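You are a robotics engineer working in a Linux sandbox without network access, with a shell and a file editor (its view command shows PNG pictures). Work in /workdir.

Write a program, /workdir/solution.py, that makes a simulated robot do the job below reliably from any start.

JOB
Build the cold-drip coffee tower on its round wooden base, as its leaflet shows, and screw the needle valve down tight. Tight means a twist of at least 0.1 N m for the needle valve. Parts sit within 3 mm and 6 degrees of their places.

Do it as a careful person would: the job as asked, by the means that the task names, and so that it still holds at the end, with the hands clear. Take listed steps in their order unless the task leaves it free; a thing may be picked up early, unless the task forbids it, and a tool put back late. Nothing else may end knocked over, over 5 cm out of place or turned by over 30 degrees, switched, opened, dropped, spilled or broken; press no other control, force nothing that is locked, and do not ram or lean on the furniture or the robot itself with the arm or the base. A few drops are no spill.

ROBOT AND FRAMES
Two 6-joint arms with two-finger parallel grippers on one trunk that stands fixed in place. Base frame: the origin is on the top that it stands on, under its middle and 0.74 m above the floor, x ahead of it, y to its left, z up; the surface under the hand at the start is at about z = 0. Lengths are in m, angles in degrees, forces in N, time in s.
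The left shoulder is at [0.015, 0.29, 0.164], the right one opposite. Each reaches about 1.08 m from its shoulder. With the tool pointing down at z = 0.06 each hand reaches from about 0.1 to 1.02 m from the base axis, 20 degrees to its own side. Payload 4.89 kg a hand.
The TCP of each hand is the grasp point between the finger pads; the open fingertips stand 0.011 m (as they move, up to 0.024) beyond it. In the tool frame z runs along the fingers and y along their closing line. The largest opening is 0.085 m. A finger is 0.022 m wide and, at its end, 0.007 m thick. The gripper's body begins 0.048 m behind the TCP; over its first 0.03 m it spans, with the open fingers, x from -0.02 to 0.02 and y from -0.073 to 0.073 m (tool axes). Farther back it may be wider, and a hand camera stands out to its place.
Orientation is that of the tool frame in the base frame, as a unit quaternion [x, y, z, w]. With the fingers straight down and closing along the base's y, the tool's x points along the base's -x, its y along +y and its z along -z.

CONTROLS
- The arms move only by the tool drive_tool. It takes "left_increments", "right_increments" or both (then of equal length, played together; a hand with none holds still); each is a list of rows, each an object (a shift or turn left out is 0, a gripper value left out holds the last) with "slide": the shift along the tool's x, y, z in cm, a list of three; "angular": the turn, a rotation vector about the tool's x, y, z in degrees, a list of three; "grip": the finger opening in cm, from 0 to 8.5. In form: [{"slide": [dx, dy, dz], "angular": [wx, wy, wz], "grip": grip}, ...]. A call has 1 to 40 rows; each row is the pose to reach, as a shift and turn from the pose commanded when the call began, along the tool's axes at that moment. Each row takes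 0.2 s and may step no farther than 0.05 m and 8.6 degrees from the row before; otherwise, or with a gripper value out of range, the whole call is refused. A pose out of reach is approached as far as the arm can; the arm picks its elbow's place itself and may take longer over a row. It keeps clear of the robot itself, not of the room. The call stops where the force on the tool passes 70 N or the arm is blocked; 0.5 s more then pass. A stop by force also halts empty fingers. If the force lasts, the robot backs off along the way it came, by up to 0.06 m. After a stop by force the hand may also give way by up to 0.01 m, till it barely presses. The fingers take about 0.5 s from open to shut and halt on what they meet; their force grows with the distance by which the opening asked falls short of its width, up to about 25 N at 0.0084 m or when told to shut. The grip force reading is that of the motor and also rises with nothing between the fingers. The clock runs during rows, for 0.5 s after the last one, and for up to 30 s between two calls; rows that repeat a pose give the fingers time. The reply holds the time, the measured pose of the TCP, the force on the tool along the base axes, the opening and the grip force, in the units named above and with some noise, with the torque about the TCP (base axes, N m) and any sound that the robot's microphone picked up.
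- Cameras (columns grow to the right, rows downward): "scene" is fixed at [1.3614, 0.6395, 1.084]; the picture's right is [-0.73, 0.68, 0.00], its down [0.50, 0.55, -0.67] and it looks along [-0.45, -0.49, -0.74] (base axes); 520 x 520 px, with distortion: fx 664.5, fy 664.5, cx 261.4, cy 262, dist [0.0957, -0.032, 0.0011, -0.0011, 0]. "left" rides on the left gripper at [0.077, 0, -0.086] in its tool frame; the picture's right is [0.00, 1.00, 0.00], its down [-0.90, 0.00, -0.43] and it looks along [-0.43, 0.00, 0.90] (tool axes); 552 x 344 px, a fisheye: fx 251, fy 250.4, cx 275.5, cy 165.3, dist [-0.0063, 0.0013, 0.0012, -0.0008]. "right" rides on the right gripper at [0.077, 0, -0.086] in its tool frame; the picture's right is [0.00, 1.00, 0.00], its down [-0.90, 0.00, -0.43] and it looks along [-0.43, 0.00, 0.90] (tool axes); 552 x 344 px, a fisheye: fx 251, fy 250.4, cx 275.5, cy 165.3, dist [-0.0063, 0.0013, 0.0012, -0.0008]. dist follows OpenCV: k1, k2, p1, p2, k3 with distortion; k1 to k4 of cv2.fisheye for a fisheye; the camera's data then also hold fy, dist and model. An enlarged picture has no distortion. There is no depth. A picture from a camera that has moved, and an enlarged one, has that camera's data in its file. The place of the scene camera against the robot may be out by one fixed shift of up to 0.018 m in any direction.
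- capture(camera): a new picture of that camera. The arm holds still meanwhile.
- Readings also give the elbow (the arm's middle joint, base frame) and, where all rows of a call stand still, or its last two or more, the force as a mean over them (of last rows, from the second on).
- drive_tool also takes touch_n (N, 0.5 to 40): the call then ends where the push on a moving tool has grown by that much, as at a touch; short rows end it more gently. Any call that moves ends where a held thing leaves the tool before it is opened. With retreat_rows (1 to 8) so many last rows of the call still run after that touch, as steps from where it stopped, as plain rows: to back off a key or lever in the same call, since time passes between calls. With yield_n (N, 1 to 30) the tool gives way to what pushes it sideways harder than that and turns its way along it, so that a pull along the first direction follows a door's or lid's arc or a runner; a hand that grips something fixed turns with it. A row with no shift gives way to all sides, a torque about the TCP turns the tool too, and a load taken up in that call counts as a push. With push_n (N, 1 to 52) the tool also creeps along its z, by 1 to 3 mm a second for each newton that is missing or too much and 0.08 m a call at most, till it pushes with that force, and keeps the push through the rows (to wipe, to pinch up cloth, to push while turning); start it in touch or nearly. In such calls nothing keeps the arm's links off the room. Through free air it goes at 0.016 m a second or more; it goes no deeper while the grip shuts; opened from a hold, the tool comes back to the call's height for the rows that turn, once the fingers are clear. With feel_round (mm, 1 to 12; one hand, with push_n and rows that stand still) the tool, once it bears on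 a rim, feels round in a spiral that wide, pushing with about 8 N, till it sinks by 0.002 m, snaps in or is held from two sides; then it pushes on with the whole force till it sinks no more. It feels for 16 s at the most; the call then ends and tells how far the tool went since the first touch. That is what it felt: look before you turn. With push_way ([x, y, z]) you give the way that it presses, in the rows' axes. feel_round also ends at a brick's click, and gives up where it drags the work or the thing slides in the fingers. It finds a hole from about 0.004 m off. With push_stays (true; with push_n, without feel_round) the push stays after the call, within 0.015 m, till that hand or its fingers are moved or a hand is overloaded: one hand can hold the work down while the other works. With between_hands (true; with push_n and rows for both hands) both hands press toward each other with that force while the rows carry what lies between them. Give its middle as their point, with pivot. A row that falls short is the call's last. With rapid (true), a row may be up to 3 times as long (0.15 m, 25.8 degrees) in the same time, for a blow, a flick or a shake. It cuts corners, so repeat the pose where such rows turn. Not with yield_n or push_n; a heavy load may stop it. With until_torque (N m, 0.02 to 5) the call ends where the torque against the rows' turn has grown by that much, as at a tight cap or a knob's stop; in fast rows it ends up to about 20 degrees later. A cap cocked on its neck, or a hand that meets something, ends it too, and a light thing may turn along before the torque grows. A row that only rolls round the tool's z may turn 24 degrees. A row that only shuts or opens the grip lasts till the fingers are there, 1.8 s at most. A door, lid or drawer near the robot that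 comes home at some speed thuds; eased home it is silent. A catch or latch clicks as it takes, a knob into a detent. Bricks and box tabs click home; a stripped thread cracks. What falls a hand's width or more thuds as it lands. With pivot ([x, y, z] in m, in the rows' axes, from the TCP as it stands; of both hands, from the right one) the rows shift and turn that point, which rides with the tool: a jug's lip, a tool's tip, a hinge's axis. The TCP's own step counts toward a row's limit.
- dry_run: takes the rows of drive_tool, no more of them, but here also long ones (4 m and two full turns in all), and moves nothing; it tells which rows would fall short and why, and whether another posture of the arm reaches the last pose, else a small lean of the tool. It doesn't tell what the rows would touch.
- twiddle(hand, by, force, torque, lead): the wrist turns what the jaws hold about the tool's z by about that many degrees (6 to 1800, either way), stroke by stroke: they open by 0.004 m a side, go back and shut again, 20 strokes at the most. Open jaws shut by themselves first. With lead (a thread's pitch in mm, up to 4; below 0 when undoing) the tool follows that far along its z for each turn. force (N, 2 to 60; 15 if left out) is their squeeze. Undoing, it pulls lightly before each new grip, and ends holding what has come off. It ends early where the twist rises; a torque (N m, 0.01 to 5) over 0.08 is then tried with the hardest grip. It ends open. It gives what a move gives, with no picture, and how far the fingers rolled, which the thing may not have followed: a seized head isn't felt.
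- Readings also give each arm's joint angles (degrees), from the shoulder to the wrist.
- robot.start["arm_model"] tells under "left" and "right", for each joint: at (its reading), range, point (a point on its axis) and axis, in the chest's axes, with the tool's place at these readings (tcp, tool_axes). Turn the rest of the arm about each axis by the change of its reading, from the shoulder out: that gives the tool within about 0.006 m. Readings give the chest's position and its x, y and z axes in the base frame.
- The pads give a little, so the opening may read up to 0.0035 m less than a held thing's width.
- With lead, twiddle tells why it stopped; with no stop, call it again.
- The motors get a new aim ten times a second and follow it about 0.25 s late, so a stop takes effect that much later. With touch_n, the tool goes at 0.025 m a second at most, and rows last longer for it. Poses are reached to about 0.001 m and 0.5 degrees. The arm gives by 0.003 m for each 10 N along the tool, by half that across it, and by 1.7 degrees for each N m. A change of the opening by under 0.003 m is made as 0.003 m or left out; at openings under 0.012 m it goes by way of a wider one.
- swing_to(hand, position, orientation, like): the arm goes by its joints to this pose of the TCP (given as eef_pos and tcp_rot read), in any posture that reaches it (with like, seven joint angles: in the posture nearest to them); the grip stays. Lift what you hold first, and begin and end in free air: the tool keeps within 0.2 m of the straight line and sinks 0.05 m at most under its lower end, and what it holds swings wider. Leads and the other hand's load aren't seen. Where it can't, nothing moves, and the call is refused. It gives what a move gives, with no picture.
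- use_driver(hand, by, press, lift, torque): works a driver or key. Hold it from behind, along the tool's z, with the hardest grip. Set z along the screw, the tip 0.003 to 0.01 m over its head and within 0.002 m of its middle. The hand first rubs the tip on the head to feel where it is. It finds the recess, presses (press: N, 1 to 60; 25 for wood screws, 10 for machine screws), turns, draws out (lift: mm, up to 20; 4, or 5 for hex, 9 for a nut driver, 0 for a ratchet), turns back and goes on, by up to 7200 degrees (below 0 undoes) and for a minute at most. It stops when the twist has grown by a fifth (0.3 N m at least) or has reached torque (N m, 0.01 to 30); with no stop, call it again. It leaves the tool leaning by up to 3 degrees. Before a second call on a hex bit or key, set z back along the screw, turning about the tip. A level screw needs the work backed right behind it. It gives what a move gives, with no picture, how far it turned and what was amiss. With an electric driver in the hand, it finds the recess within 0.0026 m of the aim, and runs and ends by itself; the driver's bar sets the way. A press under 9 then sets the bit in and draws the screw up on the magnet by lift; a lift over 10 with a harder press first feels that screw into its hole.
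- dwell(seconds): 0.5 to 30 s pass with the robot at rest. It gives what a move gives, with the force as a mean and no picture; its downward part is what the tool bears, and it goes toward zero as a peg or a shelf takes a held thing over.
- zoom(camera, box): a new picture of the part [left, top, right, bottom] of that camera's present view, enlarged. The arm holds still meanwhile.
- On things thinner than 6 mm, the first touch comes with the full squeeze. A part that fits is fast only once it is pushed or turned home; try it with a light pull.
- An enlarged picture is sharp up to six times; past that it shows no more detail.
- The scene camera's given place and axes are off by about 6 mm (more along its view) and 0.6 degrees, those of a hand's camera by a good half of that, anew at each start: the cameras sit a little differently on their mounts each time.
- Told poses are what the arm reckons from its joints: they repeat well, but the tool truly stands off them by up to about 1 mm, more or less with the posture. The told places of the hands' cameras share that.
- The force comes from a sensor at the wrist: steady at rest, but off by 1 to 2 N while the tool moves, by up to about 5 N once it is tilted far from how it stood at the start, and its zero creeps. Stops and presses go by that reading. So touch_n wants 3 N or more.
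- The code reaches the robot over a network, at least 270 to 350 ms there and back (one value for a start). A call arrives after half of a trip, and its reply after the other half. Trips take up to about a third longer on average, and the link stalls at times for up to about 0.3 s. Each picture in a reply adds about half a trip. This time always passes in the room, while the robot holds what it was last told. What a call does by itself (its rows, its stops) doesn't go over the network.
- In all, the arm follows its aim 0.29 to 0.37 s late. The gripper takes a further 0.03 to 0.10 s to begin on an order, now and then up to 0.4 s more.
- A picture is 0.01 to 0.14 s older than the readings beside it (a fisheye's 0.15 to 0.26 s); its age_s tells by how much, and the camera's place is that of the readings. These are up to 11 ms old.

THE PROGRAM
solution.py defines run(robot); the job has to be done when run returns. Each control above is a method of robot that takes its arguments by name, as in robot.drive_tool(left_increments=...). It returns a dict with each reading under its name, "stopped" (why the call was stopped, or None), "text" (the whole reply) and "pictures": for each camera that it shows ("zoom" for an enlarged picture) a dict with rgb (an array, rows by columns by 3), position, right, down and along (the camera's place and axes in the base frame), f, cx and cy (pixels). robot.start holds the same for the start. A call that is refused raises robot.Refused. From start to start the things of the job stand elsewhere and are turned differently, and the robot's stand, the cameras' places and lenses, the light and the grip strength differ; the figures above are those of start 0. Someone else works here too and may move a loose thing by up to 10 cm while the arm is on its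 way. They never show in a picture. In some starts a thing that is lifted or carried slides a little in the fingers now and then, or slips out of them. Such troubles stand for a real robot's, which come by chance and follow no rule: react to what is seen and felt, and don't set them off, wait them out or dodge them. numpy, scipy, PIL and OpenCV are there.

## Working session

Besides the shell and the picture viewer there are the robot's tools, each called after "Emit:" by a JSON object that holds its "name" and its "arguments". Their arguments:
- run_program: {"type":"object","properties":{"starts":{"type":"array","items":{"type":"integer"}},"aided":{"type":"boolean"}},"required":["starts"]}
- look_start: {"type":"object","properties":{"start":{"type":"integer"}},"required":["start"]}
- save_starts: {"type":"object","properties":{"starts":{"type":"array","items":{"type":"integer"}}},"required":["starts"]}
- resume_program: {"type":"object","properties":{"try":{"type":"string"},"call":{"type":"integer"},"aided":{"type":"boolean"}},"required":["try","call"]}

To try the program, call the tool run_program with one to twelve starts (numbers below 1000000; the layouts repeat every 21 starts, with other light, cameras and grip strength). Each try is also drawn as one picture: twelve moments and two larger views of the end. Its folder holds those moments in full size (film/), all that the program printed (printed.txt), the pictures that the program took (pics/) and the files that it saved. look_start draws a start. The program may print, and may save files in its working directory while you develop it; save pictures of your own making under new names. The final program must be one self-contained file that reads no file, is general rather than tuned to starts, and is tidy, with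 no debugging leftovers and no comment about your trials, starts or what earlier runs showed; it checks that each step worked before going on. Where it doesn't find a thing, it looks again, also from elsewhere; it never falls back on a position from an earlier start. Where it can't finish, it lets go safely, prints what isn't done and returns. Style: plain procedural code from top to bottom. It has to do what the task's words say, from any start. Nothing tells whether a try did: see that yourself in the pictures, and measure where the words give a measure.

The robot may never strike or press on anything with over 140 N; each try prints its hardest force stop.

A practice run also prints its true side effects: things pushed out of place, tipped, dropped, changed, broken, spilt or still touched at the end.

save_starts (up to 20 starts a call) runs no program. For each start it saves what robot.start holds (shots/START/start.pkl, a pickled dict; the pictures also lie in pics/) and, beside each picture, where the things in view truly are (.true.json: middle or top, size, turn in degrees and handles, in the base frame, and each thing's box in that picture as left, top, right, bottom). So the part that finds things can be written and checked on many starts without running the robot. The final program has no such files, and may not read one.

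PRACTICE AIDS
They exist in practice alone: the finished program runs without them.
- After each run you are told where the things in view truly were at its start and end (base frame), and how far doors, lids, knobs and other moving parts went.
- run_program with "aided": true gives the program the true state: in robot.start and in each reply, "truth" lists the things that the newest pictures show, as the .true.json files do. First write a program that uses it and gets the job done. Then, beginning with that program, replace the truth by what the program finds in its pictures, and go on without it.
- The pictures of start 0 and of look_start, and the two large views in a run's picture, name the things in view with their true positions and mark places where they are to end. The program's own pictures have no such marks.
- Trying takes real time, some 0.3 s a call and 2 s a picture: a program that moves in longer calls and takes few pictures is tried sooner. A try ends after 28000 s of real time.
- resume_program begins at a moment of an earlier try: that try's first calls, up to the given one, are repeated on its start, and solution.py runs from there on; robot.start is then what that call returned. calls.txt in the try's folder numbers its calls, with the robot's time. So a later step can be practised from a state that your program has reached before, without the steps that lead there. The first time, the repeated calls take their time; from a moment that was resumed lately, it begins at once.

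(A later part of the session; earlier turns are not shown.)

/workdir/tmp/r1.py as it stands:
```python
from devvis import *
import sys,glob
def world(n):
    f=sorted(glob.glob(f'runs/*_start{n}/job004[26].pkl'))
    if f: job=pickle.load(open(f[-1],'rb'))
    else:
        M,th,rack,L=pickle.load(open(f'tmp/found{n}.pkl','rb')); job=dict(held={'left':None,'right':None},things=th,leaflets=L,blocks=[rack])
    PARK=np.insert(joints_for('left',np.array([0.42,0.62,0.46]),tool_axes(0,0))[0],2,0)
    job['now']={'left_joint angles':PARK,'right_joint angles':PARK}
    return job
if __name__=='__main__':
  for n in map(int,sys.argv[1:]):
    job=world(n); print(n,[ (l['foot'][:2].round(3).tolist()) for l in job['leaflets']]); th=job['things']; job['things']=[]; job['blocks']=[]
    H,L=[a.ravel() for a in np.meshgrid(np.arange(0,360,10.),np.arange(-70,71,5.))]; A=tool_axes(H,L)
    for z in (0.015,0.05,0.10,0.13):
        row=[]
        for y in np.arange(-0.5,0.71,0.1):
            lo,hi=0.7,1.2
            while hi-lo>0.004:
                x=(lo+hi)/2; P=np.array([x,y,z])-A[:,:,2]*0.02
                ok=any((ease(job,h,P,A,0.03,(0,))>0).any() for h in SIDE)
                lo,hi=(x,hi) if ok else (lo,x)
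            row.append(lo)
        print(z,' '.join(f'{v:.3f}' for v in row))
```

View /workdir/tmp/m.png

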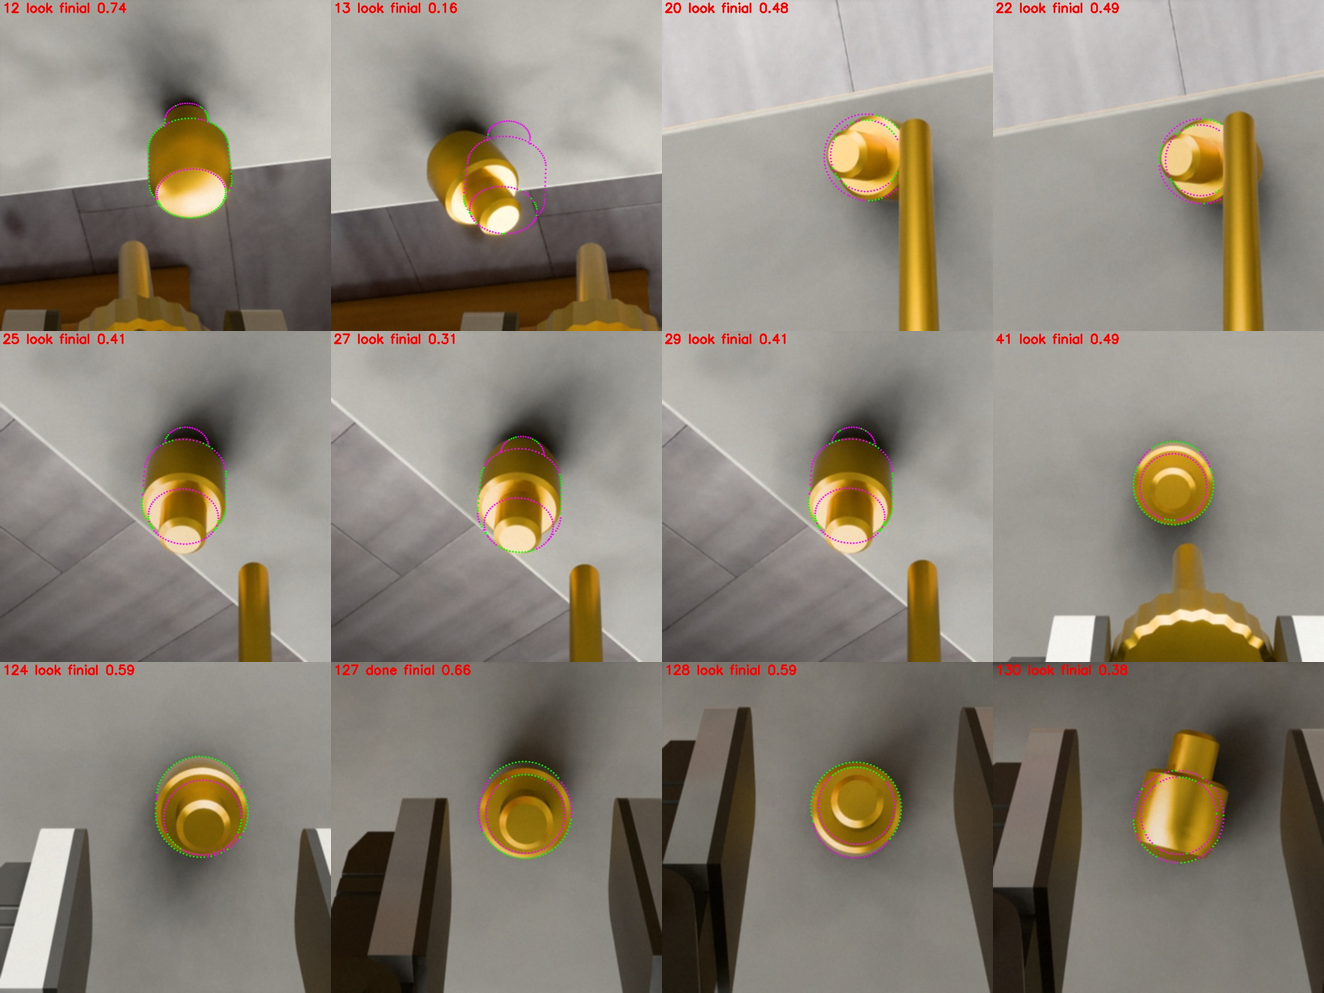

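```bash
cd /workdir && ls -t tmp/*.txt tmp/*.log 2>/dev/null | head; cat tmp/k1.py tmp/sum.py; grep -H 'pull finial' runs/03*/log.txt | cut -c1-110; grep -H -i 'slipped' runs/*/log.txt | cut -c1-160
```

```text
tmp/k_a.txt
tmp/k_b.txt
tmp/d_room_old.txt
tmp/a.txt
tmp/b.txt
tmp/i_plan_old.txt
tmp/o2.txt
tmp/o1.txt
"""offline: kinematic fake robot, believed world = truth"""
from r1 import *
import devjob, traceback
G=devjob.__dict__
class Fake:
    class Refused(Exception): pass
    def __init__(s):
        s.pose={h:parking(h) for h in SIDE}; s.w={h:0.085 for h in SIDE}; s.n=0; s.t=0; s.job=None; s.start=s.read()
    def read(s):
        r=dict(stopped=None,text='',time=s.t)
        for h,(p,R) in s.pose.items():
            r[h+'_eef_pos']=p; r[h+'_tcp_rot']=Rotation.from_matrix(R).as_quat(); r[h+'_grip_width']=s.w[h]; r[h+'_joint angles']=np.insert(joints_for(h,p,R)[0],2,0)
            r[h+'_contact_force']=np.zeros(3); r[h+'_moment']=np.zeros(3)
        return r
    def drive_tool(s,**a):
        h='left' if 'left_increments' in a else 'right'; p0,R0=s.pose[h]; s.n+=1; last=(p0,R0); text=''
        for row in a[h+'_increments']:
            p=p0+R0@np.array(row['slide'])/100; R=R0@Rotation.from_rotvec(row['angular'],degrees=True).as_matrix()
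            if np.linalg.norm(p-last[0])>0.05 or angle_between(R,last[1])>8.6: raise s.Refused('step')
            if np.isnan(joints_for(h,p,R)).any(): text='out of reach'; print('   !! out of reach'); break
            last=(p,R); s.t+=0.2
            if 'grip' in row:
                s.w[h]=row['grip']/100
                if row['grip']==0:
                    t=min(s.job['things'],key=lambda t:thing_gap(t,p[None])[0]); s.w[h]=GRIPS[s.taking][0]*MM
        s.pose[h]=last; s.t+=1
        if 'until_torque' in a:
            s.strokes=getattr(s,'strokes',0)+1
            if s.strokes>2: s.pose[h]=(p0,R0); return {**s.read(),'stopped':'torque'}
        return {**s.read(),'text':text}
def fake_inspect(job,hand,thing,freedom,target=None,wider=()):
    job['robot'].n+=1
    return {**thing,'foot':thing['foot'].copy(),'there':True,'agree':1,'in_view':1,'picture':{'axes':np.eye(3)}}
_take=G['take']
def take(job,thing,plan):
    job['robot'].taking=thing['kind']; _take(job,thing,plan)
def note(tag,*w):
    if tag in('look','hold','seat','done','short','top','stroke'): return
    if w[0]=='screw': print('   screw',round(w[1]['worth'],1)); return
    if tag=='plan' and w[0]=='take':
        if V or w[2]['merit']<0.25: print(f"   take {w[1]} {w[2]['hand']} m={w[2]['merit']:.2f} lean {w[2]['lean']}")
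        return
    print('  ',tag,*[np.round(x,2) if isinstance(x,(float,np.ndarray)) else x for x in w])
G.update(inspect=fake_inspect,take=take,note=note)
def full(n):
    W=world(n); rb=Fake(); job=new_job(rb); rb.job=job
    for k in('things','leaflets','blocks'): job[k]=W[k]
    job['things']=[{k:v for k,v in t.items() if k in('kind','foot','axes','holes')} for t in job['things']]
    y=job['blocks'][0]['foot'][1]; ys=[t['foot'][1] for t in job['things']]
    job['fences']=W.get('fences') or [{"foot":np.array([0.9,e+s*0.3,0]),"axes":np.eye(3),"block":(0.6,0.6,0.2)} for s,e in((-1,min(y-0.34,min(ys)-0.1)),(1,max(y+0.72,max(ys)+0.1)))]
    nd=of(job,'needle')[0]; nd['home']={**as_seat('needle',nd),'on':[]}
    job['built']=of(job,'base'); return job
V=0
if __name__=='__main__':
    for n in map(int,sys.argv[1:]):
        job=full(n); t0=time.time(); print('L',n,'base',job['built'][0]['foot'][:2].round(3),flush=True)
        try:
            stage(job); print('   staged',round(time.time()-t0),'s',flush=True); build(job)
        except Exception: traceback.print_exc(limit=-3,file=sys.stdout)
        print('   built',len(job['built'])-1,'calls',job['robot'].n,'t',round(job['robot'].t),'cpu',round(time.time()-t0),flush=True)
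import sys,re
for f in sys.argv[1:]:
    out=''
    for l in open(f):
        l=l.strip()
        if l.startswith('L '): out+='\n'+l.split(' base')[0]+': '
        elif l.startswith('plan pull'): w=l.split(); out+=f"p-{w[2][:4]}{w[3][0].upper()}{float(w[4].strip('[]')):.1f} "
        elif l.startswith('plan relocate'): w=l.split(); out+=f"R-{w[2][:4]}{w[3]} "
        elif l.startswith('take'): out+='('+l[5:]+') '
        else: out+='| '+l[:70]+' '
    print(out)
runs/034_start16/log.txt:plan pull finial left [1.0] [140.0] [0.0] [0.0 20.0]
runs/034_start16/log.txt:plan pull finial left [1.0] [30.0] [0.0] [0.0 20.0]
runs/034_start16/log.txt:plan pull finial left [1.0] [30.0] [0.0] [-2.6 9.7]
runs/034_start16/log.txt:plan pull finial right [0.9] [140.0] [-12.0] [-14.1 -14.1]
runs/034_start16/log.txt:plan pull finial right [0.9] [130.0] [-12.0] [-10.0 -17.3]
runs/034_start16/log.txt:plan pull finial right [0.9] [120.0] [-12.0] [-10.0 -17.3]
runs/034_start16/log.txt:plan pull finial right [0.9] [130.0] [-12.0] [-7.5 -13.0]
runs/034_start16/log.txt:plan pull finial right [0.9] [130.0] [-12.0] [-5.2 -19.3]
runs/034_start16/log.txt:plan pull finial right [1.0] [130.0] [0.0] [-0.0 -20.0]
runs/034_start16/log.txt:plan pull finial right [1.0] [190.0] [0.0] [-3.9 -14.5]
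runs/034_start16/log.txt:plan pull finial right [1.0] [150.0] [0.0] [-19.3 -5.2]
runs/034_start16/log.txt:plan pull finial right [1.0] [90.0] [0.0] [-19.3 -5.2]
runs/034_start16/log.txt:plan pull finial right [1.0] [0.0] [0.0] [-17.3 -10.0]
runs/034_start16/log.txt:plan pull finial right [1.0] [0.0] [0.0] [-10.0 0.0]
runs/034_start16/log.txt:plan pull finial right [1.0] [0.0] [0.0] [-7.1 -7.1]
runs/034_start8/log.txt:plan pull finial right [0.6] [190.0] [-24.0] [-19.3 -5.2]
runs/034_start8/log.txt:plan pull finial right [0.9] [190.0] [-24.0] [-19.3 -5.2]
runs/034_start8/log.txt:plan pull finial right [0.9] [190.0] [-24.0] [-19.3 -5.2]
runs/034_start8/log.txt:plan pull finial right [0.9] [190.0] [-24.0] [-19.3 -5.2]
runs/034_start8/log.txt:plan pull finial right [0.9] [190.0] [-24.0] [-19.3 -5.2]
runs/034_start8/log.txt:plan pull finial right [0.9] [190.0] [-24.0] [-19.3 -5.2]
runs/034_start8/log.txt:plan pull finial right [0.9] [190.0] [-24.0] [-19.3 -5.2]
runs/034_start8/log.txt:plan pull finial right [0.9] [190.0] [-24.0] [-19.3 -5.2]
runs/034_start8/log.txt:plan pull finial right [0.9] [190.0] [-24.0] [-19.3 -5.2]
runs/034_start8/log.txt:plan pull finial right [0.9] [190.0] [-24.0] [-19.3 -5.2]
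runs/034_start8/log.txt:plan pull finial right [0.9] [190.0] [-24.0] [-19.3 -5.2]
runs/034_start8/log.txt:plan pull finial right [0.9] [190.0] [-24.0] [-19.3 -5.2]
runs/034_start8/log.txt:plan pull finial right [0.9] [190.0] [-24.0] [-19.3 -5.2]
runs/034_start8/log.txt:plan pull finial right [0.9] [190.0] [-24.0] [-19.3 -5.2]
runs/034_start8/log.txt:plan pull finial right [0.9] [200.0] [-24.0] [-17.3 -10.0]
runs/034_start8/log.txt:plan pull finial right [0.9] [200.0] [-24.0] [-17.3 -10.0]
runs/034_start8/log.txt:plan pull finial right [0.9] [200.0] [-24.0] [-17.3 -10.0]
runs/034_start8/log.txt:plan pull finial right [0.9] [200.0] [-24.0] [-17.3 -10.0]
runs/034_start8/log.txt:plan pull finial right [0.9] [200.0] [-24.0] [-17.3 -10.0]
runs/034_start8/log.txt:plan pull finial right [0.9] [200.0] [-24.0] [-17.3 -10.0]
runs/034_start8/log.txt:plan pull finial right [0.9] [200.0] [-24.0] [-17.3 -10.0]
runs/034_start8/log.txt:plan pull finial right [0.9] [200.0] [-24.0] [-17.3 -10.0]
runs/034_start8/log.txt:plan pull finial right [0.9] [200.0] [-24.0] [-17.3 -10.0]
runs/034_start8/log.txt:plan pull finial right [0.9] [200.0] [-24.0] [-17.3 -10.0]
runs/034_start8/log.txt:plan pull finial right [0.9] [200.0] [-24.0] [-17.3 -10.0]
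runs/034_start8/log.txt:plan pull finial right [0.9] [200.0] [-24.0] [-17.3 -10.0]
runs/034_start8/log.txt:plan pull finial right [0.9] [200.0] [-24.0] [-17.3 -10.0]
runs/034_start8/log.txt:plan pull finial right [0.9] [200.0] [-24.0] [-17.3 -10.0]
runs/034_start8/log.txt:plan pull finial right [0.9] [30.0] [24.0] [-17.3 -10.0]
runs/034_start8/log.txt:plan pull finial right [0.9] [30.0] [24.0] [-17.3 -10.0]
runs/034_start8/log.txt:plan pull finial right [0.9] [30.0] [24.0] [-17.3 -10.0]
runs/034_start8/log.txt:plan pull finial right [0.9] [30.0] [24.0] [-17.3 -10.0]
runs/034_start8/log.txt:plan pull finial right [0.9] [30.0] [24.0] [-17.3 -10.0]
runs/034_start8/log.txt:plan pull finial right [0.9] [30.0] [24.0] [-17.3 -10.0]
runs/034_start8/log.txt:plan pull finial right [0.9] [30.0] [24.0] [-17.3 -10.0]
runs/034_start8/log.txt:plan pull finial right [0.9] [30.0] [24.0] [-17.3 -10.0]
runs/034_start8/log.txt:plan pull finial right [0.9] [30.0] [24.0] [-17.3 -10.0]
runs/034_start8/log.txt:plan pull finial right [0.9] [30.0] [24.0] [-17.3 -10.0]
runs/034_start8/log.txt:plan pull finial right [0.9] [30.0] [24.0] [-17.3 -10.0]
runs/034_start8/log.txt:plan pull finial right [0.9] [30.0] [24.0] [-17.3 -10.0]
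runs/034_start8/log.txt:plan pull finial right [0.9] [30.0] [24.0] [-17.3 -10.0]
runs/034_start8/log.txt:plan pull finial right [0.9] [30.0] [24.0] [-17.3 -10.0]
runs/034_start8/log.txt:plan pull finial right [0.7] [20.0] [24.0] [-17.3 -10.0]
runs/034_start8/log.txt:plan pull finial right [0.7] [190.0] [-24.0] [-17.3 -10.0]
runs/034_start8/log.txt:plan pull finial right [0.6] [190.0] [-24.0] [-17.3 -10.0]
runs/034_start8/log.txt:plan pull finial right [0.6] [190.0] [-24.0] [-17.3 -10.0]
runs/034_start8/log.txt:plan pull finial right [0.7] [190.0] [-24.0] [-17.3 -10.0]
runs/034_start8/log.txt:plan pull finial right [0.7] [190.0] [-24.0] [-17.3 -10.0]
runs/034_start8/log.txt:plan pull finial right [0.7] [190.0] [-24.0] [-17.3 -10.0]
runs/034_start8/log.txt:plan pull finial right [0.7] [190.0] [-24.0] [-17.3 -10.0]
runs/034_start8/log.txt:plan pull finial right [0.7] [190.0] [-24.0] [-17.3 -10.0]
runs/034_start8/log.txt:plan pull finial right [0.7] [190.0] [-24.0] [-17.3 -10.0]
runs/034_start8/log.txt:plan pull finial right [0.7] [190.0] [-24.0] [-17.3 -10.0]
runs/034_start8/log.txt:plan pull finial right [0.7] [190.0] [-24.0] [-17.3 -10.0]
runs/034_start8/log.txt:plan pull finial right [0.7] [190.0] [-24.0] [-17.3 -10.0]
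runs/034_start8/log.txt:plan pull finial right [0.7] [190.0] [-24.0] [-17.3 -10.0]
runs/034_start8/log.txt:plan pull finial right [0.9] [190.0] [-12.0] [-17.3 -10.0]
runs/034_start8/log.txt:plan pull finial right [0.9] [190.0] [-12.0] [-17.3 -10.0]
runs/034_start8/log.txt:plan pull finial right [0.9] [190.0] [-12.0] [-17.3 -10.0]
runs/034_start8/log.txt:plan pull finial right [0.9] [190.0] [-12.0] [-17.3 -10.0]
runs/034_start8/log.txt:plan pull finial right [0.9] [190.0] [-12.0] [-17.3 -10.0]
runs/034_start8/log.txt:plan pull finial right [0.9] [190.0] [-12.0] [-17.3 -10.0]
runs/034_start8/log.txt:plan pull finial right [0.9] [190.0] [-12.0] [-17.3 -10.0]
runs/034_start8/log.txt:plan pull finial right [0.9] [190.0] [-12.0] [-17.3 -10.0]
runs/034_start8/log.txt:plan pull finial right [0.9] [190.0] [-12.0] [-17.3 -10.0]
runs/034_start8/log.txt:plan pull finial right [0.9] [190.0] [-12.0] [-17.3 -10.0]
runs/034_start8/log.txt:plan pull finial right [0.9] [190.0] [-12.0] [-17.3 -10.0]
runs/034_start8/log.txt:plan pull finial right [0.9] [190.0] [-12.0] [-17.3 -10.0]
runs/034_start8/log.txt:plan pull finial right [0.9] [190.0] [-12.0] [-17.3 -10.0]
runs/034_start8/log.txt:plan pull finial right [0.9] [190.0] [-12.0] [-17.3 -10.0]
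runs/034_start8/log.txt:plan pull finial right [0.9] [170.0] [-12.0] [-17.3 -10.0]
runs/034_start8/log.txt:plan pull finial right [0.9] [170.0] [-12.0] [-17.3 -10.0]
runs/034_start8/log.txt:plan pull finial right [0.9] [170.0] [-12.0] [-17.3 -10.0]
runs/034_start8/log.txt:plan pull finial right [0.9] [170.0] [-12.0] [-17.3 -10.0]
runs/034_start8/log.txt:plan pull finial right [0.9] [190.0] [-24.0] [-17.3 -10.0]
runs/034_start8/log.txt:plan pull finial right [0.9] [170.0] [-12.0] [-17.3 -10.0]
runs/034_start8/log.txt:plan pull finial right [0.9] [170.0] [-12.0] [-17.3 -10.0]
runs/034_start8/log.txt:plan pull finial right [0.9] [170.0] [-12.0] [-17.3 -10.0]
runs/034_start8/log.txt:plan pull finial right [0.9] [170.0] [-12.0] [-17.3 -10.0]
runs/034_start8/log.txt:plan pull finial right [0.9] [170.0] [-12.0] [-17.3 -10.0]
runs/034_start8/log.txt:plan pull finial right [0.9] [170.0] [-12.0] [-17.3 -10.0]
runs/034_start8/log.txt:plan pull finial right [0.9] [170.0] [-12.0] [-17.3 -10.0]
runs/034_start8/log.txt:plan pull finial right [0.9] [170.0] [-12.0] [-17.3 -10.0]
runs/034_start8/log.txt:plan pull finial right [0.9] [170.0] [-12.0] [-17.3 -10.0]
runs/034_start8/log.txt:plan pull finial right [0.9] [190.0] [-24.0] [-17.3 -10.0]
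runs/034_start8/log.txt:plan pull finial right [0.9] [190.0] [-24.0] [-17.3 -10.0]
runs/034_start8/log.txt:plan pull finial right [0.9] [190.0] [-24.0] [-17.3 -10.0]
runs/034_start8/log.txt:plan pull finial right [0.9] [190.0] [-24.0] [-17.3 -10.0]
runs/034_start8/log.txt:plan pull finial right [0.9] [190.0] [-24.0] [-17.3 -10.0]
runs/034_start8/log.txt:plan pull finial right [0.9] [190.0] [-24.0] [-17.3 -10.0]
runs/034_start8/log.txt:plan pull finial right [0.9] [190.0] [-24.0] [-17.3 -10.0]
runs/034_start8/log.txt:plan pull finial right [0.5] [160.0] [-12.0] [-14.1 14.1]
runs/034_start8/log.txt:plan pull finial right [0.6] [160.0] [-12.0] [-17.3 10.0]
runs/034_start8/log.txt:plan pull finial right [0.6] [170.0] [-12.0] [-17.3 -10.0]
runs/034_start8/log.txt:plan pull finial right [0.9] [150.0] [-12.0] [-19.3 -5.2]
runs/034_start8/log.txt:plan pull finial right [1.0] [100.0] [0.0] [-8.7 5.0]
runs/034_start8/log.txt:plan pull finial right [0.9] [150.0] [-12.0] [-13.0 -7.5]
runs/034_start8/log.txt:plan pull finial right [1.0] [100.0] [0.0] [-2.6 -9.7]
runs/034_start8/log.txt:plan pull finial right [1.0] [170.0] [0.0] [-17.3 -10.0]
runs/034_start8/log.txt:plan pull finial right [1.0] [110.0] [0.0] [-17.3 -10.0]
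runs/034_start8/log.txt:plan pull finial right [1.0] [90.0] [0.0] [-7.5 -13.0]
runs/034_start8/log.txt:plan pull finial right [1.0] [90.0] [0.0] [-10.6 -10.6]
runs/034_start8/log.txt:plan pull finial right [1.0] [90.0] [0.0] [-10.6 -10.6]
runs/034_start8/log.txt:plan pull finial right [1.0] [90.0] [0.0] [-10.6 -10.6]
runs/034_start8/log.txt:plan pull finial right [1.0] [90.0] [0.0] [-10.6 -10.6]
runs/034_start8/log.txt:plan pull finial right [1.0] [90.0] [0.0] [-10.6 -10.6]
runs/034_start8/log.txt:plan pull finial right [1.0] [90.0] [0.0] [-10.0 0.0]
runs/035_start1/log.txt:plan pull finial left [1.0] [100.0] [0.0] [5.2 -19.3]
runs/035_start1/log.txt:plan pull finial left [1.0] [130.0] [0.0] [5.2 -19.3]
runs/035_start1/log.txt:plan pull finial left [0.9] [90.0] [-12.0] [-0.0 -20.0]
runs/035_start1/log.txt:plan pull finial left [0.9] [100.0] [-12.0] [-0.0 -20.0]
runs/035_start1/log.txt:plan pull finial left [0.9] [110.0] [-12.0] [-0.0 -20.0]
runs/035_start15/log.txt:plan pull finial left [1.0] [110.0] [0.0] [-0.0 -20.0]
runs/035_start15/log.txt:plan pull finial left [0.9] [0.0] [12.0] [-0.0 -20.0]
runs/035_start15/log.txt:plan pull finial left [0.9] [0.0] [12.0] [-0.0 -20.0]
runs/035_start15/log.txt:plan pull finial left [0.6] [350.0] [12.0] [-0.0 -20.0]
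runs/035_start8/log.txt:plan pull finial right [0.4] [0.0] [36.0] [-0.0 -20.0]
runs/035_start8/log.txt:plan pull finial right [0.3] [350.0] [36.0] [-5.2 -19.3]
runs/035_start8/log.txt:plan pull finial right [0.7] [170.0] [-36.0] [-5.2 -19.3]
runs/035_start8/log.txt:plan pull finial right [0.7] [170.0] [-36.0] [-5.2 -19.3]
runs/035_start8/log.txt:plan pull finial right [0.4] [50.0] [12.0] [-17.3 10.0]
runs/035_start8/log.txt:plan pull finial right [0.4] [50.0] [12.0] [-17.3 10.0]
runs/035_start8/log.txt:plan pull finial right [0.4] [50.0] [12.0] [-17.3 10.0]
runs/035_start8/log.txt:plan pull finial right [0.5] [230.0] [-12.0] [-17.3 10.0]
runs/035_start8/log.txt:plan pull finial right [0.9] [230.0] [-12.0] [-17.3 10.0]
runs/035_start8/log.txt:plan pull finial right [0.5] [200.0] [0.0] [-17.3 -10.0]
runs/035_start8/log.txt:plan pull finial right [1.0] [160.0] [0.0] [-4.8 -1.3]
runs/021_start4/log.txt:  TROUBLE the carafe has slipped out of the fingers
runs/021_start4/log.txt:  TROUBLE the filter has slipped out of the fingers
runs/035_start1/log.txt:  TROUBLE the needle has slipped out of the fingers
```

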